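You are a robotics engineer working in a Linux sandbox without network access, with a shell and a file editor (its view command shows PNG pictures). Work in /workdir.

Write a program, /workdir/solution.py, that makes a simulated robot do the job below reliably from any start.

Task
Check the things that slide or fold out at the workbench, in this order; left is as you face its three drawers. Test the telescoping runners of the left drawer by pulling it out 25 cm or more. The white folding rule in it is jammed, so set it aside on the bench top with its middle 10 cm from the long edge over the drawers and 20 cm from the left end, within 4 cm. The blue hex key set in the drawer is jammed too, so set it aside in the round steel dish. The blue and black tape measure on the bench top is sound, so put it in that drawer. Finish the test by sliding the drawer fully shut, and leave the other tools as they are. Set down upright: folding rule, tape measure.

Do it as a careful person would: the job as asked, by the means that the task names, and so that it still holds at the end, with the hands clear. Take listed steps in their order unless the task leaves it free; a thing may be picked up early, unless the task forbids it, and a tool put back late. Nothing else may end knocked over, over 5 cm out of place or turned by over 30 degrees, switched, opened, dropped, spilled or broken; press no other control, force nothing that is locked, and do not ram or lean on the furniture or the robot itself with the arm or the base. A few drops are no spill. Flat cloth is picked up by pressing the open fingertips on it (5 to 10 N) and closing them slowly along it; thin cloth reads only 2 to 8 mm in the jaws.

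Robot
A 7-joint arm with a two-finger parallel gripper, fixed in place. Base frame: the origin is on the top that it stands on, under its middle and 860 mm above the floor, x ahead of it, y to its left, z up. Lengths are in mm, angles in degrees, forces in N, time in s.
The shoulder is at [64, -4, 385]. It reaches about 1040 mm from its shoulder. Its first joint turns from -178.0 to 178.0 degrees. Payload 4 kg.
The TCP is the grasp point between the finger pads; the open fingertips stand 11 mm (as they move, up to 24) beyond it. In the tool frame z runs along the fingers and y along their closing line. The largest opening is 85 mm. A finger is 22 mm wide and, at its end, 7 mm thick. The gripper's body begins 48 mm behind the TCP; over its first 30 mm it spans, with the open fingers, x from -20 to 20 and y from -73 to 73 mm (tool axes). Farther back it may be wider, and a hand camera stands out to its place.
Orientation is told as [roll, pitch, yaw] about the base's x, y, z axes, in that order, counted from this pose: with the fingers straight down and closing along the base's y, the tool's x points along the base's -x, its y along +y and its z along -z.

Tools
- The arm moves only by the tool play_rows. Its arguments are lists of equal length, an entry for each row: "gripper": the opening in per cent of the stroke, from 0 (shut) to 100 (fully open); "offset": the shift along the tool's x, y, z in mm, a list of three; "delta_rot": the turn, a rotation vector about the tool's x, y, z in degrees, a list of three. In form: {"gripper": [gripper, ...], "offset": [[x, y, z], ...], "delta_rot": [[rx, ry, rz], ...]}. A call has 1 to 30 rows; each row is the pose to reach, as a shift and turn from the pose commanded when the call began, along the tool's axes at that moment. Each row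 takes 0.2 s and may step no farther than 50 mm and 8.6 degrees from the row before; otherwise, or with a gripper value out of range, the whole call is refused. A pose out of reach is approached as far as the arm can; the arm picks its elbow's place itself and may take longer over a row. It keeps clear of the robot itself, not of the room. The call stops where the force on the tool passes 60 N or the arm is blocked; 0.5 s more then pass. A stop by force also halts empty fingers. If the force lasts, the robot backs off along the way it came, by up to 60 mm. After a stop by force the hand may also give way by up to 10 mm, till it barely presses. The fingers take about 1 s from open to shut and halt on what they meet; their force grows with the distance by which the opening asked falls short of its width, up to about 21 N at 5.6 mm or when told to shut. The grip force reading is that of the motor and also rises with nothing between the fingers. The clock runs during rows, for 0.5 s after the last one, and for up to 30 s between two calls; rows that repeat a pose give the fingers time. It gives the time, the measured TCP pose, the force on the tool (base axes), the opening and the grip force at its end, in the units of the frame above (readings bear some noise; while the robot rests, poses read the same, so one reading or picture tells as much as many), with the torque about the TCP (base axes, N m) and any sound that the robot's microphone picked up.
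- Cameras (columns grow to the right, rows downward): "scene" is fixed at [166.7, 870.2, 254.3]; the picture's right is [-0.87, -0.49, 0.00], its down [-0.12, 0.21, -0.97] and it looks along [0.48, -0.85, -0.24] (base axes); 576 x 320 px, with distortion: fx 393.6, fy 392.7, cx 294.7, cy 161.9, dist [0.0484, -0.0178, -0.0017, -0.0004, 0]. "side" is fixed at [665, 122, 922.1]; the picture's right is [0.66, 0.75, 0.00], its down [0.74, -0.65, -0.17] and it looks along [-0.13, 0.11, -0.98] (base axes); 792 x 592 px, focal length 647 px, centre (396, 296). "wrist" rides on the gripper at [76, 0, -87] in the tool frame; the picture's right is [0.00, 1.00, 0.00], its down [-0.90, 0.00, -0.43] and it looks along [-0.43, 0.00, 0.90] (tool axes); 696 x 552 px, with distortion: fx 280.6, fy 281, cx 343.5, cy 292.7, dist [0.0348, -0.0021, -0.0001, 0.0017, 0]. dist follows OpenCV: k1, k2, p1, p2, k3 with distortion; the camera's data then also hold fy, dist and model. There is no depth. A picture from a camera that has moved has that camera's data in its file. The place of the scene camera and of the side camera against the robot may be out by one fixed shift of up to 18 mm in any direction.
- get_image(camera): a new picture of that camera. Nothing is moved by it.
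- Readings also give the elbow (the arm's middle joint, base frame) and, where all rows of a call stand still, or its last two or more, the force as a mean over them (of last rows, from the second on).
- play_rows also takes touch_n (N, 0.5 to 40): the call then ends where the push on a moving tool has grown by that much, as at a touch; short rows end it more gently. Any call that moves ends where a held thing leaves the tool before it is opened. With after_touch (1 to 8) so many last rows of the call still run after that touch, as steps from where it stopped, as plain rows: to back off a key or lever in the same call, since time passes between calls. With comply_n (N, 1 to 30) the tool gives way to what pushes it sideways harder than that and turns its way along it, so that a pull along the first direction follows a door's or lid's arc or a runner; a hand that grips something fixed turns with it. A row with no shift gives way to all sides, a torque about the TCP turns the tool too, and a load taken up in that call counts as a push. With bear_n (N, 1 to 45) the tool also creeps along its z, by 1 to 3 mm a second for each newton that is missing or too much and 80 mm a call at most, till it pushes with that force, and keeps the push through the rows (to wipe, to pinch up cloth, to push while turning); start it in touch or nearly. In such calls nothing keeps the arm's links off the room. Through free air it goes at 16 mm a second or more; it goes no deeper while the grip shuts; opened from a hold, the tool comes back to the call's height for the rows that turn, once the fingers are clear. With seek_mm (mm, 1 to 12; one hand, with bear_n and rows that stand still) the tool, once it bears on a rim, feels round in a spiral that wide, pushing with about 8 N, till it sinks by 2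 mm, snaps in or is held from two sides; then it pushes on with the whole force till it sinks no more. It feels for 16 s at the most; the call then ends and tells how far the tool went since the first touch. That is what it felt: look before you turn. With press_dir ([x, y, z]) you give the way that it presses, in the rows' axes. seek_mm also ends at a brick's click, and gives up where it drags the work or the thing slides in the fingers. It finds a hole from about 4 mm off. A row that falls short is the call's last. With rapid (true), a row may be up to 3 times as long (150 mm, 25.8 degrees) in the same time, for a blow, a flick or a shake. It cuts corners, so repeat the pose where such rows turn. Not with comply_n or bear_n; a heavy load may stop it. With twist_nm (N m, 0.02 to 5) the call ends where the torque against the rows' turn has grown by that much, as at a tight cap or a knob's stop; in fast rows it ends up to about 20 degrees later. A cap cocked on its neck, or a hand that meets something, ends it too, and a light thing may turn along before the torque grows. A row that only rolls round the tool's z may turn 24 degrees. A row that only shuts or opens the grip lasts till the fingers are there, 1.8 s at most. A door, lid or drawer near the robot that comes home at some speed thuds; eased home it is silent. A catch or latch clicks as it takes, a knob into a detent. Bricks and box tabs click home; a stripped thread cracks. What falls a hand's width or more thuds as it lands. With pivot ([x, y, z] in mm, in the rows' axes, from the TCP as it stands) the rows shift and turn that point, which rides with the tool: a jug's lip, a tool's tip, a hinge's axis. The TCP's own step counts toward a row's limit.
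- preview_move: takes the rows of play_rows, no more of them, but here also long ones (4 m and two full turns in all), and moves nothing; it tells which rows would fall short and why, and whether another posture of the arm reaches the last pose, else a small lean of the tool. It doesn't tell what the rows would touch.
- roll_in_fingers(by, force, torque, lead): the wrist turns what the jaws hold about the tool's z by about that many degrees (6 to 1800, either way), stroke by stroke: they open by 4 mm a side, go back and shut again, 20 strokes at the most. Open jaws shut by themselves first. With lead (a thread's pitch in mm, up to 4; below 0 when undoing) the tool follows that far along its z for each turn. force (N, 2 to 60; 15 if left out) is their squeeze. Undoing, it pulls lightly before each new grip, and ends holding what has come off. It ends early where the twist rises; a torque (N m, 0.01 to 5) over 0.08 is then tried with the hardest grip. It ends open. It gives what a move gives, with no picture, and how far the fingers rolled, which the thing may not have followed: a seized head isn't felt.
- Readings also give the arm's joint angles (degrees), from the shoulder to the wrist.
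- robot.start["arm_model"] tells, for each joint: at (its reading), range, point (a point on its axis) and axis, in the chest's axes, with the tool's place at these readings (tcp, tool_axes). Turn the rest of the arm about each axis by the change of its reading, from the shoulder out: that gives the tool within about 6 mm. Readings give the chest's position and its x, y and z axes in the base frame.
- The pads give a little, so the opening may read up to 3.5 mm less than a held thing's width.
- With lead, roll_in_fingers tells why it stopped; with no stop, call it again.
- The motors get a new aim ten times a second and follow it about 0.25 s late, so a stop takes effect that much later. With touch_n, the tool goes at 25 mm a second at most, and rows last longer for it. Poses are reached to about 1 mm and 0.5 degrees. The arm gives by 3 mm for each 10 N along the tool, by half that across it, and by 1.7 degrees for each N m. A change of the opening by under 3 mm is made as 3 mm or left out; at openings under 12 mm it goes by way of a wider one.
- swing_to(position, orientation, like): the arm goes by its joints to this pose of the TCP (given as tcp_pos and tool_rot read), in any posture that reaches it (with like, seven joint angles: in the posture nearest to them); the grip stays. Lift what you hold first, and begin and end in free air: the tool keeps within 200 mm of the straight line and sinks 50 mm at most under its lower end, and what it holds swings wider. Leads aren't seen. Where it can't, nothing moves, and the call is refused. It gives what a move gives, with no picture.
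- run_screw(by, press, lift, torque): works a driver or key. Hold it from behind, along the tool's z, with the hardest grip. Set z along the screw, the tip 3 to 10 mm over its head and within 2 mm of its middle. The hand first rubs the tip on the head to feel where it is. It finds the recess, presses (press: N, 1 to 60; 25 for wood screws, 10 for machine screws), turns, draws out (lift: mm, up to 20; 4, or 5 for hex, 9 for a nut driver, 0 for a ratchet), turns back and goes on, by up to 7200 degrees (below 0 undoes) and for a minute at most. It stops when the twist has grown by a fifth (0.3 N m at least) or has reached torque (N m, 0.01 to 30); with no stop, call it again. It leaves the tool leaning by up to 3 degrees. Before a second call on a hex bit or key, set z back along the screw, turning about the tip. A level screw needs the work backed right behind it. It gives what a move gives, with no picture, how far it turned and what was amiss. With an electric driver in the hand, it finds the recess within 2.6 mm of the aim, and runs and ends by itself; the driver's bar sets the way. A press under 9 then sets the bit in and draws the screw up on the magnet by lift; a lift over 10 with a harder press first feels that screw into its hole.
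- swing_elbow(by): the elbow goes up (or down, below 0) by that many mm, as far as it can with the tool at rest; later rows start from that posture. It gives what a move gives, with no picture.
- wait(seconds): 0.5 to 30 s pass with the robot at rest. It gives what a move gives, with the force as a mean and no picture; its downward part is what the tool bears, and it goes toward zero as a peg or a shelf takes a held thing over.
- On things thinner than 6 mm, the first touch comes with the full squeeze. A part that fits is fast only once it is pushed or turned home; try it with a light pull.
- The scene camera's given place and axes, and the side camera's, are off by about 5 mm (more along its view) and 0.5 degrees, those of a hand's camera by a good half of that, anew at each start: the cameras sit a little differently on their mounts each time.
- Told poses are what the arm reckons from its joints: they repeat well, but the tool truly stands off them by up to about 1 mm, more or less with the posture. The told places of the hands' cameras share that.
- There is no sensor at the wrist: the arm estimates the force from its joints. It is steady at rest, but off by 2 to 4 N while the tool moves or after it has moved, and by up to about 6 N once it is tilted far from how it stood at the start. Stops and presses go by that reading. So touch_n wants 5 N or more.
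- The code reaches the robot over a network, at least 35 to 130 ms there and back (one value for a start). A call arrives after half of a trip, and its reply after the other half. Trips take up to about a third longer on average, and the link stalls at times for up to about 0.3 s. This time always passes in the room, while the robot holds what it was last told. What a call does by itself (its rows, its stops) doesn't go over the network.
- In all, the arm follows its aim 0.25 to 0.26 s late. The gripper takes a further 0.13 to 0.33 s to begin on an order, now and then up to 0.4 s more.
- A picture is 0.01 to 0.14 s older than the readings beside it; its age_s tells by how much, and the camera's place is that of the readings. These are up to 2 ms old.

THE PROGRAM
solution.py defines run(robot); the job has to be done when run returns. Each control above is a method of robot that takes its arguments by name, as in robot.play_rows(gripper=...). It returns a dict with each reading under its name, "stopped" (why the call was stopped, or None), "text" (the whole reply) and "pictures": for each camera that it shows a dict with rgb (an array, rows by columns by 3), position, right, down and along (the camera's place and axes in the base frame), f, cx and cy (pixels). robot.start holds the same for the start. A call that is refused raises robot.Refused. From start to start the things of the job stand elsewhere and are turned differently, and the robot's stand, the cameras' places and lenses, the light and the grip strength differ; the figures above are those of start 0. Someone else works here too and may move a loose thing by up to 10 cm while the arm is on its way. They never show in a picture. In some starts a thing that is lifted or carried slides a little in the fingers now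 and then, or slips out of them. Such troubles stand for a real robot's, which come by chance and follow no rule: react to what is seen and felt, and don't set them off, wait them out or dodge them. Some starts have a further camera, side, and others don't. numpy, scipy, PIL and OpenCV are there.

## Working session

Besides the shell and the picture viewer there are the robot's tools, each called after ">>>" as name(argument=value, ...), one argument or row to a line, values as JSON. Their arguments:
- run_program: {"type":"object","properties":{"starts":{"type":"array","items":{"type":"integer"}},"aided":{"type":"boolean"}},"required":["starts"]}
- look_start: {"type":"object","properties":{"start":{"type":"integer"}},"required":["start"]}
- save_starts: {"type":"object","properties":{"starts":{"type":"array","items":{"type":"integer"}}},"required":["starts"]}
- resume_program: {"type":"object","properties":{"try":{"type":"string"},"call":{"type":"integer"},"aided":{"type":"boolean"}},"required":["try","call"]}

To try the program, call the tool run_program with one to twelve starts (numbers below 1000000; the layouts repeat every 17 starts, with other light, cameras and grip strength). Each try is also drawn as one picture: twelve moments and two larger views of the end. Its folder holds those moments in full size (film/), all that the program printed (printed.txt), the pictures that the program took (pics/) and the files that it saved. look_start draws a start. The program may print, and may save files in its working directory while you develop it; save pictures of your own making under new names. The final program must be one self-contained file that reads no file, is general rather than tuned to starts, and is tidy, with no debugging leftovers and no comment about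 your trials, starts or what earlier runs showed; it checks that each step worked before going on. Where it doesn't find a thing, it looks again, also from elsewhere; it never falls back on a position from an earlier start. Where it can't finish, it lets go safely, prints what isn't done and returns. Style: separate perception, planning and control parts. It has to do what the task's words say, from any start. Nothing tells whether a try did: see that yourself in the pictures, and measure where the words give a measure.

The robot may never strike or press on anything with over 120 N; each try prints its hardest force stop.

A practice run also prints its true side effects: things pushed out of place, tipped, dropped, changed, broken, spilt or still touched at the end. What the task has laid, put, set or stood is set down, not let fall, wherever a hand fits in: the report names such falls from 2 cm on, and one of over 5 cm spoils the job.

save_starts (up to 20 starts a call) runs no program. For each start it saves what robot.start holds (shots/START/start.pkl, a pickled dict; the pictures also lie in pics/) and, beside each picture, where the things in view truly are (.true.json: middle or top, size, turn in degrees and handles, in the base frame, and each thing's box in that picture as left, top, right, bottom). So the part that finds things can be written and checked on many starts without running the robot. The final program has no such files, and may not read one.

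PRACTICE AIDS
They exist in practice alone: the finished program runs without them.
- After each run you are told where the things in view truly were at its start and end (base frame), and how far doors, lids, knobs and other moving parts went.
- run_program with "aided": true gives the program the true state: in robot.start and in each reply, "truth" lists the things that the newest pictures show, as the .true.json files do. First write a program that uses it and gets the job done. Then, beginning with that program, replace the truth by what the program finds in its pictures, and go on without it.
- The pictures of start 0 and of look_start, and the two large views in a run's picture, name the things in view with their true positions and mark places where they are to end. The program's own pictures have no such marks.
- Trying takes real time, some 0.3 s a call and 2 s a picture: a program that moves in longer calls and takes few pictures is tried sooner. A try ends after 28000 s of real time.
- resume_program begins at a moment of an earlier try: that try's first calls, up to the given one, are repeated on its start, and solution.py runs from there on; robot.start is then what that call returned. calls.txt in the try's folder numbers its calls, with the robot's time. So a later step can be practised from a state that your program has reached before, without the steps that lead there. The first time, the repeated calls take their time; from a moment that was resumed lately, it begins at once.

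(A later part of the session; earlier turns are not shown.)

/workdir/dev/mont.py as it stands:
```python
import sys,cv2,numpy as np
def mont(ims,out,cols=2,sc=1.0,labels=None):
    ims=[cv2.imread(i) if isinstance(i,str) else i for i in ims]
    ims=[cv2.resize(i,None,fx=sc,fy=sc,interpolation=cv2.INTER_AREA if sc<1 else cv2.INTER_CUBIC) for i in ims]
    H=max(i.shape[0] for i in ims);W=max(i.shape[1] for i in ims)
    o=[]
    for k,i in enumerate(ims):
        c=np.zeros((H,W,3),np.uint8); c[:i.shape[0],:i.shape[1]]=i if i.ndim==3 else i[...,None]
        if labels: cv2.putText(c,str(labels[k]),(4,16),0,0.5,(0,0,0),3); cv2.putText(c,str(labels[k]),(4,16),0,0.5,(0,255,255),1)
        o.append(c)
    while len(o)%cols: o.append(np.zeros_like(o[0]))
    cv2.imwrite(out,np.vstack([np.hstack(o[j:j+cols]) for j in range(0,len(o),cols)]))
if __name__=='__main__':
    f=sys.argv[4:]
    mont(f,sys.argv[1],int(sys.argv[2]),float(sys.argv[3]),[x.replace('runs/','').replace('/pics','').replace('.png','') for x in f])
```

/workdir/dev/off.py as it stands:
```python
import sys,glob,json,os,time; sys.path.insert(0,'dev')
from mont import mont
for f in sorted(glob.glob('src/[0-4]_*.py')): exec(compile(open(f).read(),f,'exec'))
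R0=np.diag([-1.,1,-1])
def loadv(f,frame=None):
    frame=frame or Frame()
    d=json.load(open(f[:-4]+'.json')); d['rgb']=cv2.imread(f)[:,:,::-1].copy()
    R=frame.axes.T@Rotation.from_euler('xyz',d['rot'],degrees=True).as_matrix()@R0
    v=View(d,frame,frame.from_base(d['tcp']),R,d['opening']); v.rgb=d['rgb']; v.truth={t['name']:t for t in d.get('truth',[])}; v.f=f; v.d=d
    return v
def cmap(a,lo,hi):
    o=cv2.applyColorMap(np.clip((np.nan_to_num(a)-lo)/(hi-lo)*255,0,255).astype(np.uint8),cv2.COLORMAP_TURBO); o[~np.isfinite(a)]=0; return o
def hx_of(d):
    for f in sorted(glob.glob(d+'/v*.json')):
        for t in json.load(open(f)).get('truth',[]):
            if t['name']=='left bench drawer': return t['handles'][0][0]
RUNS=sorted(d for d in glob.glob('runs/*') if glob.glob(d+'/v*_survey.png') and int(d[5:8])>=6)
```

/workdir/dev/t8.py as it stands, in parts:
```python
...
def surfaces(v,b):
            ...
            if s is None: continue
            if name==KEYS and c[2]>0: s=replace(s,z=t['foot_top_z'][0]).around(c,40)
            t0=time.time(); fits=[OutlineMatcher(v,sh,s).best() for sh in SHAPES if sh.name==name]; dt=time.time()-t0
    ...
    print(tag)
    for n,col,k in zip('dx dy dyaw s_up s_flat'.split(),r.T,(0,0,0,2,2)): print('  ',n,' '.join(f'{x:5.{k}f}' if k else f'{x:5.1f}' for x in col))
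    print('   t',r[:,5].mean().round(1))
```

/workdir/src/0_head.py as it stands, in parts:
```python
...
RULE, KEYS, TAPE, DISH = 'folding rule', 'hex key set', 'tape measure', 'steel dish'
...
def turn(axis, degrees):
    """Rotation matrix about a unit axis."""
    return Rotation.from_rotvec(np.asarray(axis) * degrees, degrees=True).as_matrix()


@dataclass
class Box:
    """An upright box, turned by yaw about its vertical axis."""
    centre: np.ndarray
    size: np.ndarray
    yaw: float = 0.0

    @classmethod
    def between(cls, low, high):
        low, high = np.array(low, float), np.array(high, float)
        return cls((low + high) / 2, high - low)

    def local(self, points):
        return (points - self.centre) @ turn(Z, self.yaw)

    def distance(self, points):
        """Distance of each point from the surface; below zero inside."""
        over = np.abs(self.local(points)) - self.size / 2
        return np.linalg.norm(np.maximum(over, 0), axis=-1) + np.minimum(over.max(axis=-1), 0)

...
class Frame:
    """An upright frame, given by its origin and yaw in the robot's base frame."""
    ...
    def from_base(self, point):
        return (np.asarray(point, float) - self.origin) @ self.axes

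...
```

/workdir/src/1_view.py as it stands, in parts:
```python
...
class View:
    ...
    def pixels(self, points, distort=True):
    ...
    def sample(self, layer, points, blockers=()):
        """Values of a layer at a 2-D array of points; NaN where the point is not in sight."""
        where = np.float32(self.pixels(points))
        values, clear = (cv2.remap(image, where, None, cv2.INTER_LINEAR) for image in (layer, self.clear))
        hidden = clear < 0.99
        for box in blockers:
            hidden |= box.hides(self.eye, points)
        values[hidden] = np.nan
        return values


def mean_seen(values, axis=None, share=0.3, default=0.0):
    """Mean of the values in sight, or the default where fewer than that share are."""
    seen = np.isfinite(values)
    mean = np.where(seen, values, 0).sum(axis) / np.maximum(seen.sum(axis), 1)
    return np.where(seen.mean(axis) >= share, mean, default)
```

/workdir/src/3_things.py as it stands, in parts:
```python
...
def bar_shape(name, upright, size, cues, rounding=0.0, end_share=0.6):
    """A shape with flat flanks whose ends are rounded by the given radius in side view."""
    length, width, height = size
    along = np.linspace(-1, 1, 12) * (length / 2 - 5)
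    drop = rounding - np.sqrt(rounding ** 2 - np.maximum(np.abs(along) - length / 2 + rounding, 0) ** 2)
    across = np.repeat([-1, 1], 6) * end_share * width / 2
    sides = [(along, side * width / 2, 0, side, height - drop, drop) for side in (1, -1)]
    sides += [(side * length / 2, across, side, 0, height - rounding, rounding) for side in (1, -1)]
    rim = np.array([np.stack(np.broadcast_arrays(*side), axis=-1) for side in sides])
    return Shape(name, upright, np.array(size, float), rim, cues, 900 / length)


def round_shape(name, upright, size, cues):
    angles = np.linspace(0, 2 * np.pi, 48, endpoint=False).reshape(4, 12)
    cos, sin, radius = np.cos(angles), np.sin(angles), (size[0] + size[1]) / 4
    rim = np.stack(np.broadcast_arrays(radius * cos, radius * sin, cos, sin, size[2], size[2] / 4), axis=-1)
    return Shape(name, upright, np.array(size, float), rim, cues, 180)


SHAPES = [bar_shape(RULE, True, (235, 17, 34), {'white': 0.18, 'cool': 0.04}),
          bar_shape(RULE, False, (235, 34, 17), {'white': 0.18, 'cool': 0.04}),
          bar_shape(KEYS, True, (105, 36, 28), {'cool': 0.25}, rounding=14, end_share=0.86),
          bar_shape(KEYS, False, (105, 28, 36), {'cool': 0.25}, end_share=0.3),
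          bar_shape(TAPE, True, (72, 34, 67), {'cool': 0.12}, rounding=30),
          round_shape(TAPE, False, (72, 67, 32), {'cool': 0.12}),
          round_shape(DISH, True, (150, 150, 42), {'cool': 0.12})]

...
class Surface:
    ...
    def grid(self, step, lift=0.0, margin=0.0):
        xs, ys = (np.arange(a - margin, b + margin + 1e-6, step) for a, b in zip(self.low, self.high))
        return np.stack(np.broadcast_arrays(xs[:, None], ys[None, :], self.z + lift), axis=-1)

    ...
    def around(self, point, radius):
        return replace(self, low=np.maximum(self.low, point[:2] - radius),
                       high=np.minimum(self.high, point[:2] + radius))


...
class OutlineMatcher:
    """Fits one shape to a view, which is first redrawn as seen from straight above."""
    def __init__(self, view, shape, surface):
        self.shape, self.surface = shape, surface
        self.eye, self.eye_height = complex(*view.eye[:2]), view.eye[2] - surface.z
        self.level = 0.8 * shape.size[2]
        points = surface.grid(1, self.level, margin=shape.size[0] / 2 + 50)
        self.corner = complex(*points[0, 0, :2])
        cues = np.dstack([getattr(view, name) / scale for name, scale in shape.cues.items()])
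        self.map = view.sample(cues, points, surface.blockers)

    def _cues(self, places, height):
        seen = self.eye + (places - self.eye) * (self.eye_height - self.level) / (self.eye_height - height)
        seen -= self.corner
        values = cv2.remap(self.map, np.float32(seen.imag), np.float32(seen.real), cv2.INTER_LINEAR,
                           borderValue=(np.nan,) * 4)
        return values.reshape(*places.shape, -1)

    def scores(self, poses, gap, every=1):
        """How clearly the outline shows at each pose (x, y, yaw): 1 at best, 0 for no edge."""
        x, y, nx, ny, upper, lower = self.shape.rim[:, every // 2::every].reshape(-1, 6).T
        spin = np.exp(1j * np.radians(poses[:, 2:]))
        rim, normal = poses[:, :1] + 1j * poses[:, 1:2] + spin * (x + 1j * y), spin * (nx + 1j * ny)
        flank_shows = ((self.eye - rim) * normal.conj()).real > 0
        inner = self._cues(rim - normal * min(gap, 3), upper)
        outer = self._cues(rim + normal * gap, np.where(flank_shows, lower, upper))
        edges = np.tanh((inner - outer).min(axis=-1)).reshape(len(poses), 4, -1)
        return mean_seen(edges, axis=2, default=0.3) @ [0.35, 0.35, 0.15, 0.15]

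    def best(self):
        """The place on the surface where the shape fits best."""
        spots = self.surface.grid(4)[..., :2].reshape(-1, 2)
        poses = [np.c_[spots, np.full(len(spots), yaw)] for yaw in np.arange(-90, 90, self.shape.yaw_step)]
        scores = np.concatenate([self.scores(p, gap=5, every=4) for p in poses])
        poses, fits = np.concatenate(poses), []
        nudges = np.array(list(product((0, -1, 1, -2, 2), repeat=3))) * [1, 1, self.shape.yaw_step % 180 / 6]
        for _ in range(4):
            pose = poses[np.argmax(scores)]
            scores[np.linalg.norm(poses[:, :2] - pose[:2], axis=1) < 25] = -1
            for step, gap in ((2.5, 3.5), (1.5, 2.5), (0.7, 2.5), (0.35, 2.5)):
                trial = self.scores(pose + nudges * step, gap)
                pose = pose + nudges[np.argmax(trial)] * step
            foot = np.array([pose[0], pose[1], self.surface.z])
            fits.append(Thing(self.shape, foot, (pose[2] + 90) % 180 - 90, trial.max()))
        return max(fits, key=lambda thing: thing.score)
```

View /workdir/view/a.png

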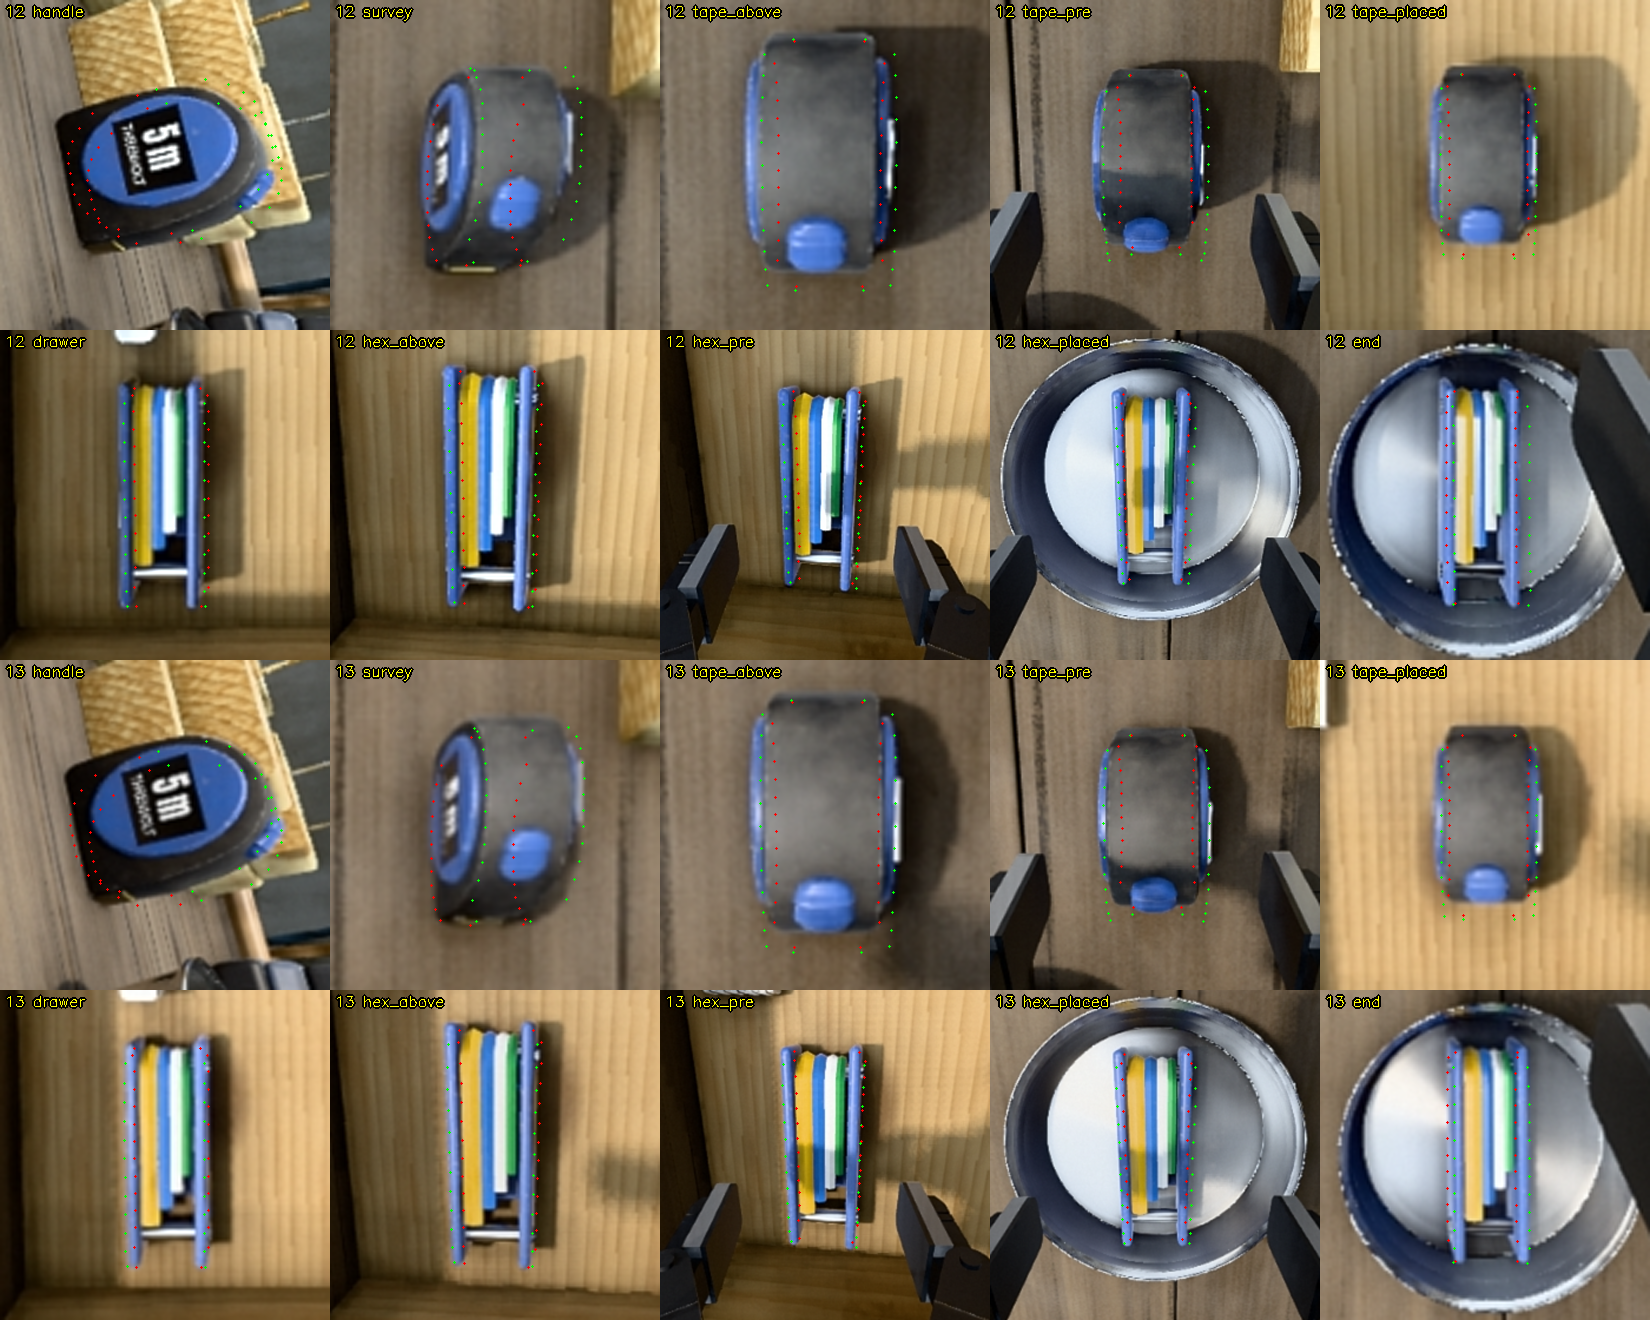

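```bash
cd /workdir; python3 - <<'EOF'
s=open('src/3_things.py').read()
s=s.replace("""        self.map = view.sample(cues, points, surface.blockers)

    def _cues(self, places, height):""","""        wood = view.sample(cues, surface.grid(8), surface.blockers).reshape(-1, len(shape.cues))
        wood = np.nanmedian(wood, axis=0) if np.isfinite(wood).any() else np.float32(np.nan)
        self.sharp = np.clip(view.sample(cues, points, surface.blockers) - wood, 0, 2.5)
        self.broad = cv2.dilate(np.nan_to_num(self.sharp), np.ones((5, 5))) + self.sharp * 0

    def _cues(self, image, places, height):""")
s=s.replace("cv2.remap(self.map,","cv2.remap(image,")
s=s.replace("def scores(self, poses, gap, every=1):","def scores(self, image, poses, gap, every=1):")
s=s.replace("self._cues(rim","self._cues(image, rim")
s=s.replace("self.scores(p, gap=5, every=4)","self.scores(self.broad, p, gap=8, every=4)")
s=s.replace("self.scores(pose + nudges * step, gap)","self.scores(self.sharp, pose + nudges * step, gap)")
s=s.replace("((2.5, 3.5), (1.5, 2.5),","((3, 5), (1.5, 3),")
s=s.replace("bar_shape(TAPE, True, (72, 34, 67), {'cool': 0.12}, rounding=30)","bar_shape(TAPE, True, (67, 32, 66), {'cool': 0.07}, rounding=30)")
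s=s.replace("round_shape(TAPE, False, (72, 67, 32), {'cool': 0.12})","round_shape(TAPE, False, (67, 66, 32), {'cool': 0.07})")
s=s.replace("(150, 150, 42), {'cool': 0.12}","(150, 150, 42), {'cool': 0.08}")
s=s.replace("{'white': 0.18, 'cool': 0.04}","{'white': 0.15, 'cool': 0.05}")
s=s.replace("{'cool': 0.25}","{'cool': 0.2}")
s=s.replace("(height - drop, drop)","XX").replace("height - drop, drop) for","height - drop, drop / 2) for")
open('src/3_things.py','w').write(s)
s=open('dev/t8.py').read()
s=s.replace(".around(c,40)",".around(c,25)")
s=s.replace("""    for n,col,k in zip(""","""    for n,col,k in zip(""").replace("print('   t',r[:,5].mean().round(1))","")
open('dev/t8.py','w').write(s)
EOF
python3 dev/t8.py rule drawer rule_placed end & python3 dev/t8.py hex drawer hex_above hex_pre hex_placed > /tmp/h.txt; wait; cat /tmp/h.txt; python3 dev/t8.py tape survey bench tape_above tape_pre tape_placed & python3 dev/t8.py dish survey bench | grep -v -e yaw -e flat > /tmp/h.txt; wait; cat /tmp/h.txt
```

```text
drawer
   dx   0.7   0.0   1.2   1.4   0.3   1.5   2.9  -3.0  -4.0  -1.5   6.1   4.0  -0.4
   dy   2.3   0.3   4.7   0.8   0.1   2.2   1.3   0.3   1.7   1.2   2.2   2.3   3.7
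   dyaw   0.0   0.0  -0.2  -0.2  -0.4  -0.4   0.4  -0.2   0.2   0.7  -0.4  -1.0   0.7
   s_up  0.98  0.98  0.93  0.96  0.97  0.96  0.97  0.97  0.96  0.88  0.98  0.87  0.89
   s_flat  0.40  0.37  0.41  0.39  0.40  0.39  0.37  0.38  0.40  0.23  0.42  0.37  0.39
rule_placed
   dx   0.8  -2.5   1.5   2.0   1.8  -1.1  -6.0  -4.3   0.8   3.8   0.8
   dy   2.2   2.3   0.8  -0.8   0.2   2.4   2.8   1.3  -0.5   1.2   1.6
   dyaw  -0.2   0.4  -0.7  -0.5   0.2  -0.7  -0.7  -0.2  -0.2  -0.5  -0.4
   s_up  0.86  0.87  0.84  0.71  0.88  0.83  0.87  0.85  0.87  0.87  0.87
   s_flat  0.33  0.25  0.32  0.28  0.33  0.28  0.30  0.33  0.33  0.33  0.27
end
   dx   2.3  -0.7   1.2   0.3   2.2   1.2  -3.2  -3.5   0.2   4.2   1.2
   dy   1.5   2.3   1.3  -0.5  -0.2   1.7   2.3   2.0  -0.5   0.5   1.2
   dyaw   0.0   0.7  -0.4  -0.4   0.2  -0.5  -0.5   0.0  -0.4  -0.5  -0.2
   s_up  0.89  0.96  0.82  0.83  0.97  0.90  0.95  0.86  0.93  0.90  0.94
   s_flat  0.36  0.33  0.36  0.30  0.34  0.35  0.37  0.34  0.33  0.37  0.34
drawer
   dx  -1.2   1.7  -2.8  -1.4  -2.4   1.5   2.0  -1.3  -4.9  -2.4   5.5  -1.6   0.3
   dy   1.3  -0.7   5.5   0.8  -0.8   3.3  -0.2   1.7   0.8   0.5   2.2   2.2   2.5
   dyaw   2.1   1.6   2.1   0.5   2.1   1.0   0.5   1.6   0.0   0.1   1.0   0.0   0.1
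   s_up  0.92  0.89  0.85  0.91  0.88  0.96  0.94  0.97  0.95  0.83  0.87  0.91  0.83
   s_flat  0.48  0.53  0.45  0.43  0.40  0.46  0.40  0.49  0.45  0.51  0.54  0.44  0.51
hex_above
   dx   0.0  -1.3   1.2  -0.5   0.1   0.3   1.3  -4.2  -5.2  -0.5   2.7   0.3  -0.1
   dy   0.7  -0.3   2.5  -0.3  -0.8   1.8   0.8   1.3   1.5  -1.2   0.0   1.2   2.3
   dyaw   0.5   1.0   1.0   0.0   1.1  -0.5   0.0   0.5  -0.5   1.1   0.0  -0.5   1.6
   s_up  0.91  0.96  0.89  0.93  0.87  0.96  0.97  0.98  0.96  0.87  0.92  0.90  0.87
   s_flat  0.43  0.55  0.55  0.44  0.42  0.53  0.80  0.55  0.54  0.42  0.83  0.48  0.53
hex_pre
   dx   0.9  -0.2   1.4  -0.3   0.0   2.8   1.0  -1.3  -3.7  -0.3   3.4   3.4   1.7
   dy   1.0  -0.9   1.8   0.3  -1.2   2.7   1.5   2.0   1.5  -1.7   0.8   0.8   2.2
   dyaw   1.1   1.1   1.1   1.5   1.1   1.6   1.6   1.6   1.6  -0.0   1.1   1.0   0.1
   s_up  0.89  0.91  0.88  0.89  0.87  0.91  0.90  0.92  0.90  0.83  0.90  0.84  0.84
   s_flat  0.41  0.37  0.40  0.40  0.40  0.46  0.78  0.52  0.33  0.40  0.83  0.40  0.27
hex_placed
   dx  -7.0   1.1   0.8   1.1  -9.3  -0.4   3.0  -5.9  10.6  -0.1   3.4 -10.1   0.8
   dy  -0.7   0.5   0.5   0.8  -1.3   1.8   0.7   1.2   0.8  -2.0  -0.7   0.6   0.5
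   dyaw   0.5  -0.0  -0.5   0.0   1.6  -1.5   0.0  -1.1   0.0   0.0  -0.5  -0.5  -0.5
   s_up  0.67  0.68  0.66  0.60  0.68  0.60  0.68  0.77  0.65  0.63  0.74  0.59  0.64
   s_flat  0.36  0.34  0.40  0.31  0.40  0.25  0.26  0.31  0.23  0.44  0.32  0.20  0.25
survey
   dx  11.2   6.3   6.2   2.2   8.1   1.3   5.6  -1.6   1.0   6.0  12.4   9.7   6.8
   dy  -2.7  -0.2  -1.7   0.5  -4.5   3.2   1.2   3.3   0.5  -5.2  -2.8  -4.8  -3.2
   dyaw -90.0 -90.0 -90.0   3.0 -90.0   4.0   4.8   0.7 -90.0 -90.0 -90.0 -90.0 -90.0
   s_up  0.68  0.75  0.75  0.79  0.80  0.83  0.86  0.92  0.83  0.75  0.67  0.67  0.78
   s_flat  0.76  0.83  0.83  0.76  0.86  0.80  0.82  0.80  0.85  0.92  0.84  0.84  0.91
bench
   dx   3.1   1.7   0.9   1.7   3.1   1.7   4.5  -2.3  -2.0  -0.1   4.2   6.5   0.9
   dy   0.5   2.7   1.2   1.7  -1.3   3.7   2.0   4.5   3.3  -2.0   0.2  -5.7   0.2
   dyaw   0.7   1.7   1.5   2.5   0.7  -0.1   1.5   0.7   3.2   0.7   2.5 -90.0   1.7
   s_up  0.94  0.90  0.88  0.85  0.86  0.92  0.94  0.95  0.91  0.84  0.91  0.77  0.87
   s_flat  0.84  0.76  0.82  0.82  0.86  0.72  0.75  0.75  0.80  0.83  0.84  0.83  0.84
tape_above
   dx   2.3 -122.9 -124.7 151.9 -124.3 -119.8 -119.5 -125.0 -127.5 -127.9 -119.5 -125.9 -128.0
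   dy  -1.3  62.0  64.2  95.6  62.0  63.8  61.3  61.2  59.3  63.8  63.8  65.2  61.2
   dyaw  -0.9 -90.0 -90.0 -11.8 -90.0 -90.0 -90.0 -90.0 -90.0 -90.0 -90.0 -90.0 -90.0
   s_up  0.64  0.54  0.58  0.67  0.57  0.57  0.63  0.67  0.57  0.57  0.70  0.51  0.55
   s_flat  0.60  0.73  0.60  0.53  0.73  0.65  0.71  0.73  0.71  0.73  0.72  0.73  0.74
tape_pre
   dx   3.2   4.4  19.8   3.2   2.1   2.8 -126.0  -2.0 128.8  -0.9   4.3  -4.4 127.7
   dy   1.7   1.3  93.9   2.3   2.2   3.2  60.0   2.0  87.7   2.0   1.7  -1.7 116.4
   dyaw   2.0   0.4   2.5   2.0   8.7  -1.9 -90.0  -1.1 -20.3   7.9   2.0  -8.6  22.2
   s_up  0.60  0.60  0.55  0.58  0.59  0.74  0.53  0.85  0.67  0.60  0.60  0.48  0.55
   s_flat  0.54  0.54  0.51  0.51  0.54  0.54  0.54  0.54  0.54  0.50  0.54  0.44  0.48
tape_placed
   dx   2.0   0.4   1.1   2.8   0.0   4.2  71.4   0.7  -0.5  -2.9 230.0  -0.7  -1.5
   dy  -1.7   3.3   5.5   4.5  -3.8   4.7  72.2   3.8   4.3  -4.2  69.7   4.3   5.7
   dyaw  -5.3   4.0   3.0   2.2  -4.5   1.5  -1.9   1.5   2.2  -6.0   0.4   4.0   4.8
   s_up  0.67  0.66  0.66  0.66  0.64  0.68  0.83  0.71  0.67  0.65  0.87  0.58  0.66
   s_flat  0.38  0.54  0.40  0.43  0.52  0.41  0.47  0.42  0.44  0.51  0.51  0.50  0.50
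survey
   dx   3.0   2.4   1.2   4.0   2.0   4.5   6.4   0.9  -0.5  -0.6   6.3   2.3   0.0
   dy   0.5   1.0   3.0   0.3  -1.5   3.2  -0.8   3.2   2.8  -0.5   1.7   1.3   0.7
   s_up  0.79  0.85  0.66  0.74  0.80  0.77  0.80  0.84  0.78  0.79  0.82  0.64  0.76
bench
   dx   0.8   2.3  -0.6   4.1  -0.1   5.2   5.6   1.7  -1.2  -4.3   5.1  -2.0  -3.0
   dy  -0.7  -0.2   2.0   0.2  -1.3   2.7  -0.7   2.7   1.6  -1.2   0.8  -0.2   0.8
   s_up  0.96  0.97  0.97  0.94  0.98  0.96  0.97  0.93  0.94  0.93  0.96  0.95  0.97
```

```bash
cd /workdir; cat > dev/t10.py <<'EOF'
exec(open('dev/t8.py').read().split("if __name__")[0])
def stat(v,c,size,yaw,z):
    g=np.stack(np.broadcast_arrays(np.linspace(-.5,.5,30)[:,None]*size[0],np.linspace(-.5,.5,20)[None,:]*size[1],0.),-1)@turn(Z,yaw).T+[c[0],c[1],z]
    a=v.sample(v.cool,g); return np.nanpercentile(a,[50,96])
for name,tag in(('tape measure','survey'),('tape measure','bench'),('tape measure','tape_above'),('tape measure','tape_placed'),('hex key set','drawer'),('pliers','drawer'),('pliers','rule_above'),('pliers','tape_placed'),('folding rule','rule_placed')):
    o=[]
    for d in RUNS:
        fs=sorted(glob.glob(d+f'/v*_{tag}.png'))
        if not fs: continue
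        v=loadv(fs[0]); t=v.truth.get(name)
        if not t: continue
        c=np.array(t['centre'])
        if name=='pliers': o.append(stat(v,c-[55,0,0],(60,24),0,c[2]))
        else: o.append(stat(v,c,t['size'],t['yaw'],t['foot_top_z'][0]+.8*t['size'][2]))
    o=np.array(o); print(name,tag); print('  p50',' '.join(f'{x:5.2f}' for x in o[:,0])); print('  p96',' '.join(f'{x:5.2f}' for x in o[:,1]))
# tape model size search
data=[]
for tag in('bench','tape_above','tape_pre','tape_placed'):
    for d in RUNS[::2]:
        hx=hx_of(d); b=Frame(np.array([hx+340,140,0.]),0); v=loadv(sorted(glob.glob(d+f'/v*_{tag}.png'))[0],b); c=b.from_base(v.truth['tape measure']['centre'])
        S=surfaces(v,b); s=(S.get('drawer') if c[2]<-60 else S['bench']); data.append((v,s,c))
for L,W in product((67,70),(32,35,38)):
    sh=bar_shape(TAPE,True,(L,W,66),{'cool':.07},rounding=30); r=[]
    for v,s,c in data:
        m=OutlineMatcher(v,sh,s.around(c,90)); m.surface=s.around(c,12); f=m.best(); r.append((f.score,abs(f.yaw),(f.foot-c)[1]))
    r=np.array(r).reshape(4,-1,3); print(L,W,r[...,0].mean(1).round(2),r[...,0].min(1).round(2),r[...,1].mean(1).round(1),r[...,2].std(1).round(1))
EOF
python3 dev/t10.py
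```

```text
tape measure survey
  p50  0.06 -0.06  0.02  0.03 -0.04  0.01 -0.03 -0.02 -0.03 -0.05  0.07 -0.11 -0.04
  p96  0.45  0.38  0.43  0.41  0.42  0.42  0.40  0.36  0.36  0.40  0.55  0.30  0.38
tape measure bench
  p50  0.06 -0.06  0.02  0.11  0.10  0.01 -0.03 -0.03 -0.03 -0.04  0.07 -0.11 -0.04
  p96  0.49  0.40  0.45  0.57  0.68  0.42  0.44  0.39  0.38  0.55  0.58  0.51  0.61
tape measure tape_above
  p50  0.06 -0.06  0.02  0.03 -0.03  0.01 -0.03 -0.01 -0.03 -0.05  0.06 -0.11 -0.04
  p96  0.50  0.39  0.45  0.54  0.42  0.43  0.38  0.44  0.34  0.38  0.54  0.29  0.41
tape measure tape_placed
  p50  0.04 -0.05  0.02  0.03 -0.04  0.01 -0.02  0.07 -0.00 -0.04  0.04 -0.11 -0.04
  p96  0.42  0.34  0.40  0.36  0.36  0.37  0.31  0.49  0.35  0.35  0.35  0.25  0.35
hex key set drawer
  p50  0.13  0.10  0.04  0.12  0.06  0.06  0.05  0.16  0.06  0.07  0.06 -0.01  0.06
  p96  0.54  0.46  0.40  0.39  0.38  0.41  0.33  0.59  0.36  0.34  0.39  0.24  0.42
pliers drawer
  p50  0.04  0.00  0.04 -0.00 -0.02  0.04 -0.02  0.01  0.00 -0.04  0.03 -0.10  0.00
  p96  0.07  0.05  0.08  0.08  0.11  0.08  0.04  0.06  0.04  0.06  0.06 -0.03  0.06
pliers rule_above
  p50  0.04  0.00  0.03  0.06 -0.05  0.06 -0.01  0.00  0.01 -0.12  0.03 -0.15  0.00
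  p96  0.07  0.08  0.09  0.11  0.09  0.09  0.03  0.06  0.04  0.07  0.06 -0.00  0.07
pliers tape_placed
  p50  0.04  0.02  0.04 -0.00 -0.03  0.05 -0.00  0.01  0.01 -0.01  0.03 -0.10  0.02
  p96  0.07  0.06  0.08  0.08  0.08  0.08  0.05  0.06  0.04  0.06  0.06 -0.03  0.07
folding rule rule_placed
  p50  0.04 -0.02  0.02  0.01 -0.00  0.00 -0.01 -0.00 -0.01 -0.03 -0.01
  p96  0.06  0.04  0.06  0.08  0.08  0.05  0.05  0.03  0.06 -0.00  0.06
67 32 [0.9  0.58 0.56 0.67] [0.86 0.51 0.49 0.61] [1.6 3.6 3.5 2.9] [1.4 2.5 1.1 3. ]
67 35 [0.94 0.76 0.8  0.73] [0.92 0.65 0.77 0.65] [2.6 0.4 0.8 0.8] [1.5 0.9 0.7 1. ]
67 38 [0.94 0.89 0.77 0.92] [0.91 0.82 0.75 0.87] [3.  4.5 3.  1.7] [1.6 0.8 1.  1. ]
70 32 [0.9  0.59 0.6  0.66] [0.87 0.52 0.54 0.53] [1.1 3.5 2.9 1.4] [1.2 2.4 1.4 2.9]
70 35 [0.93 0.77 0.82 0.72] [0.9  0.67 0.74 0.57] [1.4 0.3 1.1 0.2] [1.5 0.8 0.6 1. ]
70 38 [0.92 0.86 0.79 0.87] [0.89 0.81 0.75 0.75] [1.1 4.1 2.2 1.7] [1.5 0.8 0.9 1. ]
```

```bash
cd /workdir; cat > src/3_things.py <<'EOF'

@dataclass(eq=False)
class Shape:
    """One way that a thing can lie, with the outline by which it is recognised.

    rim has four sides of points, each with: x, y, outward normal x, y, upper and lower height.
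    """
    name: str
    upright: bool
    size: np.ndarray
    rim: np.ndarray
    yaw_step: float


def bar_shape(name, upright, size, rounding=0.0, taper=0.0, end_share=0.6):
    """A long shape; its ends may be rounded in side view and tapered in top view."""
    length, width, height = size
    along = np.linspace(-1, 1, 12) * (length / 2 - 5)
    drop = rounding - np.sqrt(rounding ** 2 - np.maximum(np.abs(along) - length / 2 + rounding, 0) ** 2)
    flank = width / 2 - taper * (along / along[-1]) ** 4
    across = np.repeat([-1, 1], 6) * end_share * width / 2
    sides = [(along, side * flank, 0, side, height - drop, drop / 2) for side in (1, -1)]
    sides += [(side * length / 2, across, side, 0, height - rounding, rounding) for side in (1, -1)]
    rim = np.array([np.stack(np.broadcast_arrays(*side), axis=-1) for side in sides])
    return Shape(name, upright, np.array(size, float), rim, 900 / length)


def round_shape(name, upright, diameter, height):
    angles = np.radians(np.array([[90], [270], [0], [180]]) + np.linspace(-41, 41, 12))
    cos, sin = np.cos(angles), np.sin(angles)
    rim = np.broadcast_arrays(diameter / 2 * cos, diameter / 2 * sin, cos, sin, height, height / 4)
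    return Shape(name, upright, np.array([diameter, diameter, height], float), np.stack(rim, axis=-1), 180)


SHAPES = {
    RULE: [bar_shape(RULE, True, (235, 17, 34)), bar_shape(RULE, False, (235, 34, 17))],
    KEYS: [bar_shape(KEYS, True, (105, 37, 28), rounding=14, end_share=0.86),
           bar_shape(KEYS, False, (105, 29, 36), end_share=0.3)],
    TAPE: [bar_shape(TAPE, True, (68, 37, 66), rounding=30, taper=2.5), round_shape(TAPE, False, 68, 32)],
    DISH: [round_shape(DISH, True, 150, 42)],
}
# The colour measures in which each thing stands out from wood, and by about how much.
CUES = {RULE: {'white': 0.15, 'cool': 0.05}, KEYS: {'cool': 0.2}, TAPE: {'cool': 0.07}, DISH: {'cool': 0.08}}
BLUE_THINGS = (KEYS, TAPE)


@dataclass(eq=False)
class Surface:
    """A level area that things stand on, with whatever may hide parts of it."""
    name: str
    low: np.ndarray
    high: np.ndarray
    z: float
    blockers: tuple = ()

    @property
    def middle(self):
        return np.append((self.low + self.high) / 2, self.z)

    def grid(self, step, lift=0.0, margin=0.0):
        xs, ys = (np.arange(a - margin, b + margin + 1e-6, step) for a, b in zip(self.low, self.high))
        return np.stack(np.broadcast_arrays(xs[:, None], ys[None, :], self.z + lift), axis=-1)


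@dataclass(eq=False)
class Thing:
    shape: Shape
    foot: np.ndarray
    yaw: float
    on: str
    score: float = 1.0

    @property
    def box(self):
        return Box(self.foot + Z * self.shape.size[2] / 2, self.shape.size, self.yaw, self.shape.yaw_step == 180)

    def matches(self, other):
        """Whether another sighting shows it lying in the same place and way."""
        return (other is not None and other.shape is self.shape and np.linalg.norm(other.foot - self.foot) < 10
                and abs(half_turn(other.yaw - self.yaw)) < 8)


class OutlineMatcher:
    """Fits one shape to a view, which is first redrawn as seen from straight above."""

    def __init__(self, view, shape, surface):
        self.view, self.shape, self.surface = view, shape, surface
        self.eye, self.eye_height = complex(*view.eye[:2]), view.eye[2] - surface.z
        self.level = 0.8 * shape.size[2]
        points = surface.grid(1, self.level, margin=shape.size[0] / 2 + 50)
        self.corner = complex(*points[0, 0, :2])
        cues = np.dstack([getattr(view, cue) / scale for cue, scale in CUES[shape.name].items()])
        ground = view.sample(cues, surface.grid(8, margin=25), surface.blockers)
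        self.sharp = np.clip(view.sample(cues, points, surface.blockers) - median_seen(ground), 0, 2.5)
        self.broad = cv2.dilate(np.nan_to_num(self.sharp), np.ones((5, 5))) + self.sharp * 0

    def _cues(self, image, places, height):
        seen = self.eye + (places - self.eye) * (self.eye_height - self.level) / (self.eye_height - height)
        seen -= self.corner
        values = cv2.remap(image, np.float32(seen.imag), np.float32(seen.real), cv2.INTER_LINEAR,
                           borderValue=(np.nan,) * 4)
        return values.reshape(*places.shape, -1)

    def _scores(self, image, poses, gap, every=1):
        """How clearly the outline shows at each pose (x, y, yaw): 1 at best, 0 for no edge."""
        x, y, nx, ny, upper, lower = self.shape.rim[:, every // 2::every].reshape(-1, 6).T
        spin = np.exp(1j * np.radians(poses[:, 2:]))
        rim, normal = poses[:, :1] + 1j * poses[:, 1:2] + spin * (x + 1j * y), spin * (nx + 1j * ny)
        flank_shows = ((self.eye - rim) * normal.conj()).real > 0
        inner = self._cues(image, rim - normal * min(gap, 3), upper)
        outer = self._cues(image, rim + normal * gap, np.where(flank_shows, lower, upper))
        edges = np.tanh((inner - outer).min(axis=-1)).reshape(len(poses), 4, -1)
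        return mean_seen(edges, axis=2, default=0.2) @ [0.35, 0.35, 0.15, 0.15]

    def _blueness(self, foot, yaw):
        """From 0 for a thing with no blue on it to 1 for one with a clearly blue part."""
        top = Surface('', -self.shape.size[:2] / 2, self.shape.size[:2] / 2, self.level).grid(2)
        cool = np.nan_to_num(self.view.sample(self.view.cool, top @ turn(Z, yaw).T + foot))
        return np.clip((np.percentile(cool, 96) - 0.08) / 0.1, 0, 1)

    def best(self):
        """The place on the surface where the shape fits best."""
        spots = self.surface.grid(4)[..., :2].reshape(-1, 2)
        poses = [np.c_[spots, np.full(len(spots), yaw)] for yaw in np.arange(0, 180, self.shape.yaw_step)]
        scores = np.concatenate([self._scores(self.broad, some, gap=8, every=4) for some in poses])
        poses, fits = np.concatenate(poses), []
        nudges = np.array(list(product((0, -1, 1, -2, 2), repeat=3))) * [1, 1, self.shape.yaw_step % 180 / 6]
        for _ in range(5):
            pose = poses[np.argmax(scores)]
            scores[np.linalg.norm(poses[:, :2] - pose[:2], axis=1) < 25] = -1
            for step, gap in ((3, 5), (1.5, 3), (0.7, 2.5), (0.35, 2.5)):
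                trial = self._scores(self.sharp, pose + nudges * step, gap)
                pose = pose + nudges[np.argmax(trial)] * step
            foot, yaw = np.append(pose[:2], self.surface.z), half_turn(pose[2])
            score = trial.max() * (self._blueness(foot, yaw) if self.shape.name in BLUE_THINGS else 1)
            fits.append(Thing(self.shape, foot, yaw, self.surface.name, score))
        return max(fits, key=lambda thing: thing.score)


def find_thing(view, name, surfaces):
    """The named thing as it lies on one of the surfaces; None if it is not clearly seen."""
    fits = [OutlineMatcher(view, shape, surface).best() for surface in surfaces for shape in SHAPES[name]
            if np.isfinite(view.sample(view.cool, surface.grid(20), surface.blockers)).any()]
    best = max(fits, key=lambda thing: thing.score, default=None)
    return best if best and best.score > 0.55 else None


def find_clutter(view, surface):
    """Low boxes around whatever else of steel or strong colour lies on the surface."""
    step = 3
    points = surface.grid(step, lift=10)
    colours = view.sample(np.dstack([view.cool, view.ruddy]), points, surface.blockers)
    odd = np.uint8((np.nan_to_num(colours - median_seen(colours)) > [0.18, 0.08]).any(axis=-1))
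    odd = cv2.morphologyEx(cv2.morphologyEx(odd, cv2.MORPH_OPEN, np.ones((2, 2))), cv2.MORPH_CLOSE, np.ones((5, 5)))
    boxes = []
    for outline in cv2.findContours(odd, cv2.RETR_EXTERNAL, cv2.CHAIN_APPROX_SIMPLE)[0]:
        middle, size, yaw = cv2.minAreaRect(np.float32(outline[..., ::-1]) * step)
        if cv2.contourArea(outline) * step ** 2 > 150:
            boxes.append(Box(points[0, 0] + [*middle, 0], np.array([size[0] + 6, size[1] + 6, 20]), yaw))
    return boxes

EOF
python3 - <<'EOF'
s=open('src/0_head.py').read()
s=s.replace('''@dataclass
class Box:
    """An upright box, turned by yaw about its vertical axis."""
    centre: np.ndarray
    size: np.ndarray
    yaw: float = 0.0
''','''def half_turn(degrees):
    """The same direction of a line, between -90 and 90."""
    return (degrees + 90) % 180 - 90


@dataclass(eq=False)
class Box:
    """An upright box, turned by yaw about its vertical axis, or the cylinder within it."""
    centre: np.ndarray
    size: np.ndarray
    yaw: float = 0.0
    round: bool = False
''')
s=s.replace('''        over = np.abs(self.local(points)) - self.size / 2
''','''        local = np.abs(self.local(points))
        if self.round:
            local = local * Z + np.linalg.norm(local[..., :2], axis=-1, keepdims=True) * X
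        over = local - self.size / 2
''')
s=s.replace('''    def local(self, points):''','''    def grown(self, margin):
        return replace(self, size=self.size + 2 * margin)

    def local(self, points):''')
open('src/0_head.py','w').write(s)
s=open('src/1_view.py').read()
s+='''
def median_seen(image):
    """Median of each layer of an image over the points in sight."""
    values = image.reshape(image.shape[0] * image.shape[1], -1)
    values = values[np.isfinite(values[:, 0])]
    return np.median(values, axis=0) if len(values) else np.float32(np.nan)

'''
open('src/1_view.py','w').write(s)
EOF
cat > dev/t8.py <<'EOF'
exec(open('dev/off.py').read())
NM={RULE:'folding rule',KEYS:'hex key set',TAPE:'tape measure',DISH:'steel parts dish'}
def tbox(t,b,m=0): return Box(b.from_base(t['centre']),np.array(t['size'],float),t['yaw']).grown(m)
def surfaces(v,b,name):
    oth=tuple(tbox(v.truth[NM[n]],b,6) for n in NM if n!=name and NM[n] in v.truth and not (name==DISH and n==KEYS))
    out=[Surface('bench',np.array([-700,-330.]),np.array([-10,-10.]),0.,oth)]
    dr=v.truth.get('left bench drawer')
    if dr and dr['now']>200:
        h=b.from_base(dr['handles'][0])
        bl=(Box.between([-1400,-700,-45],[0,0,0]),Box.between(h+[-215,-57,-60],h+[215,-39,55]))
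        out.append(Surface('drawer',np.array([h[0]-195,-20]),np.array([h[0]+195,h[1]-65]),-161.,bl+oth))
    if name==KEYS and NM[DISH] in v.truth:
        c=b.from_base(v.truth[NM[DISH]]['centre'])[:2]; out.append(Surface(DISH,c-20,c+20,14.))
    return out
if __name__=='__main__':
  name={'rule':RULE,'hex':KEYS,'tape':TAPE,'dish':DISH}[sys.argv[1]]
  for tag in sys.argv[2:]:
    rows=[]
    for d in RUNS:
        hx=hx_of(d); b=Frame(np.array([hx+340,140,0.]),0)
        for f in sorted(glob.glob(d+f'/v*_{tag}.png'))[:1]:
            v=loadv(f,b); t=v.truth.get(NM[name]); c=b.from_base(t['centre']) if t else np.zeros(3)+999
            fits=[OutlineMatcher(v,sh,s).best() for sh in SHAPES[name] for s in surfaces(v,b,name)]
            ok=[x for x in fits if np.linalg.norm(x.box.centre-c)<18 and x.shape.upright==(t['tilt']<45)]
            bad=[x.score for x in fits if x not in ok]
            if ok: x=max(ok,key=lambda x:x.score); rows.append([*(x.foot-c)[:2],half_turn(x.yaw-t['yaw']),x.score,max(bad,default=0)])
            else: rows.append([0,0,0,0,max(bad)])
    r=np.array(rows)
    print(tag,'err max',np.abs(r[:,:3]).max(0).round(1))
    for n,col in zip('true other'.split(),r.T[3:]): print(f'  {n:5}',' '.join(f'{x:4.2f}' for x in col))
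EOF
python3 dev/t8.py hex survey drawer rule_placed hex_above hex_pre hex_placed bench end > /tmp/h.txt &  python3 dev/t8.py tape survey drawer bench tape_above tape_pre tape_placed end;python3 dev/t8.py dish drawer hex_held hex_placed tape_above; wait; echo HEX; cat /tmp/h.txt
```

```text
survey err max [ 6.7  5.7 11.1]
  true  0.83 0.84 0.92 0.89 0.83 0.91 0.91 0.95 0.92 0.88 0.88 0.78 0.91
  other 0.61 0.70 0.71 0.63 0.74 0.67 0.70 0.69 0.75 0.82 0.72 0.74 0.81
drawer err max [0. 0. 0.]
  true  0.00 0.00 0.00 0.00 0.00 0.00 0.00 0.00 0.00 0.00 0.00 0.00 0.00
  other 0.82 0.82 0.79 0.78 0.78 0.76 0.82 0.81 0.80 0.81 0.81 0.78 0.80
bench err max [3.8 6.3 6.6]
  true  0.98 0.95 0.95 0.95 0.98 0.95 0.96 0.95 0.95 0.97 0.97 0.87 0.97
  other 0.71 0.64 0.70 0.74 0.81 0.61 0.65 0.61 0.70 0.87 0.73 0.78 0.80
tape_above err max [4.8 2.8 1.5]
  true  0.97 0.90 0.92 0.94 0.85 0.97 0.97 0.95 0.96 0.90 0.96 0.81 0.92
  other 0.32 0.36 0.38 0.37 0.40 0.38 0.36 0.38 0.41 0.37 0.37 0.43 0.41
tape_pre err max [4.9 3.3 1.8]
  true  0.83 0.79 0.83 0.83 0.84 0.88 0.87 0.85 0.85 0.89 0.85 0.79 0.87
  other 0.36 0.39 0.38 0.43 0.40 0.38 0.34 0.37 0.33 0.41 0.38 0.40 0.40
tape_placed err max [7.1 2.5 1.5]
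  true  0.91 0.82 0.88 0.89 0.70 0.94 0.92 0.97 0.91 0.70 0.89 0.69 0.77
  other 0.37 0.48 0.38 0.40 0.47 0.37 0.40 0.36 0.37 0.57 0.00 0.45 0.48
end err max [0. 0. 0.]
  true  0.00 0.00 0.00 0.00 0.00 0.00 0.00 0.00 0.00 0.00 0.00 0.00 0.00
  other 0.48 0.42 0.46 0.52 0.42 0.33 0.52 0.42 0.57 0.46 0.46 0.53 0.46
drawer err max [0. 0. 0.]
  true  0.00 0.00 0.00 0.00 0.00 0.00 0.00 0.00 0.00 0.00 0.00 0.00 0.00
  other 0.30 0.35 0.30 0.33 0.28 0.31 0.30 0.33 0.30 0.31 0.35 0.30 0.34
hex_held err max [0. 0. 0.]
  true  0.00 0.00 0.00 0.00 0.00 0.00 0.00 0.00 0.00 0.00 0.00 0.00 0.00
  other 0.43 0.38 0.40 0.39 0.40 0.40 0.43 0.39 0.39 0.40 0.42 0.44 0.40
hex_placed err max [4.2 2.3 0. ]
  true  0.98 0.97 0.95 0.96 0.98 0.93 0.97 0.84 0.96 0.70 0.98 0.86 0.90
  other 0.27 0.25 0.38 0.20 0.20 0.20 0.47 0.27 0.20 0.34 0.47 0.19 0.39
tape_above err max [16.8  4.3  0. ]
  true  0.59 0.59 0.57 0.56 0.59 0.57 0.59 0.59 0.59 0.59 0.59 0.59 0.59
  other 0.34 0.32 0.37 0.23 0.22 0.18 0.44 0.22 0.23 0.40 0.50 0.26 0.42
HEX
survey err max [0. 0. 0.]
  true  0.00 0.00 0.00 0.00 0.00 0.00 0.00 0.00 0.00 0.00 0.00 0.00 0.00
  other 0.32 0.38 0.38 0.31 0.28 0.34 0.28 0.35 0.36 0.28 0.35 0.27 0.32
drawer err max [5.9 5.2 3.1]
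  true  0.94 0.90 0.85 0.91 0.89 0.96 0.94 0.97 0.94 0.84 0.88 0.91 0.85
  other 0.40 0.45 0.36 0.55 0.38 0.59 0.41 0.51 0.37 0.31 0.38 0.35 0.32
rule_placed err max [0. 0. 0.]
  true  0.00 0.00 0.00 0.00 0.00 0.00 0.00 0.00 0.00 0.00 0.00
  other 0.00 0.00 0.00 0.00 0.00 0.00 0.00 0.00 0.00 0.00 0.00
hex_above err max [5.4 2.3 2.6]
  true  0.94 0.97 0.90 0.95 0.89 0.97 0.97 0.98 0.96 0.89 0.93 0.91 0.86
  other 0.48 0.57 0.47 0.38 0.39 0.60 0.55 0.58 0.52 0.28 0.50 0.27 0.44
hex_pre err max [16.1  2.3  3.1]
  true  0.91 0.91 0.88 0.91 0.87 0.93 0.90 0.92 0.90 0.77 0.92 0.84 0.88
  other 0.44 0.61 0.38 0.36 0.39 0.67 0.55 0.67 0.39 0.41 0.36 0.39 0.34
hex_placed err max [9.3 2.2 2.1]
  true  0.66 0.68 0.63 0.66 0.70 0.66 0.69 0.76 0.70 0.70 0.76 0.66 0.68
  other 0.36 0.23 0.32 0.33 0.45 0.40 0.33 0.41 0.21 0.33 0.32 0.33 0.34
bench err max [5.4 3.3 1.1]
  true  0.69 0.62 0.64 0.62 0.62 0.64 0.67 0.72 0.66 0.62 0.74 0.64 0.61
  other 0.40 0.30 0.32 0.44 0.48 0.35 0.42 0.41 0.37 0.33 0.29 0.28 0.40
end err max [15.7  4.7  3.1]
  true  0.66 0.52 0.64 0.59 0.56 0.54 0.64 0.68 0.67 0.48 0.00 0.71 0.47
  other 0.39 0.31 0.35 0.34 0.36 0.26 0.30 0.42 0.27 0.28 0.74 0.25 0.26src/3_things.py:98: RuntimeWarning: divide by zero encountered in divide
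  seen = self.eye + (places - self.eye) * (self.eye_height - self.level) / (self.eye_height - height)
```

```bash
cd /workdir; sed -i "s/KEYS: {'cool': 0.2}/KEYS: {'cool': 0.15}/" src/3_things.py; cat > dev/t11.py <<'EOF'
exec(open('dev/t8.py').read().split("if __name__")[0])
def draw(im,v,box,col):
    c=np.array(list(product((-.5,.5),repeat=3)))*box.size@turn(Z,box.yaw).T+box.centre
    cv2.polylines(im,[cv2.convexHull(v.pixels(c).astype(np.int32))],True,col,1)
ims=[];lab=[]
for d,tag in[('007_start0','drawer'),('007_start7','drawer'),('007_start16','drawer'),('007_start6','drawer'),('007_start10','bench'),('007_start6','bench')]:
    d='runs/'+d; hx=hx_of(d); b=Frame(np.array([hx+340,140,0.]),0)
    v=loadv(sorted(glob.glob(d+f'/v*_{tag}.png'))[0],b); im=v.rgb[:,:,::-1].copy()
    t=find_thing(v,TAPE,surfaces(v,b,TAPE)); print(t and (t.foot.round(),t.shape.upright,t.on,t.score))
    if t: draw(im,v,t.box,(0,255,0))
    for s in surfaces(v,b,'x'):
        for bx in find_clutter(v,s): draw(im,v,bx,(255,0,255))
    ims.append(im); lab.append(d)
mont(ims,'view/a.png',3,.8,lab)
EOF
python3 dev/t11.py
```

```text
(array([-443.,  189., -161.]), True, 'drawer', np.float64(0.8229005535443623))
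(array([-481.,  191., -161.]), True, 'drawer', np.float64(0.7775650064150492))
(array([-447.,  188., -161.]), True, 'drawer', np.float64(0.8068812052408854))
(array([-441.,  191., -161.]), True, 'drawer', np.float64(0.8069151322046916))
(array([-289., -217.,    0.]), True, 'bench', np.float64(0.94625879128774))
(array([-286., -218.,    0.]), True, 'bench', np.float64(0.9704771757125854))
```

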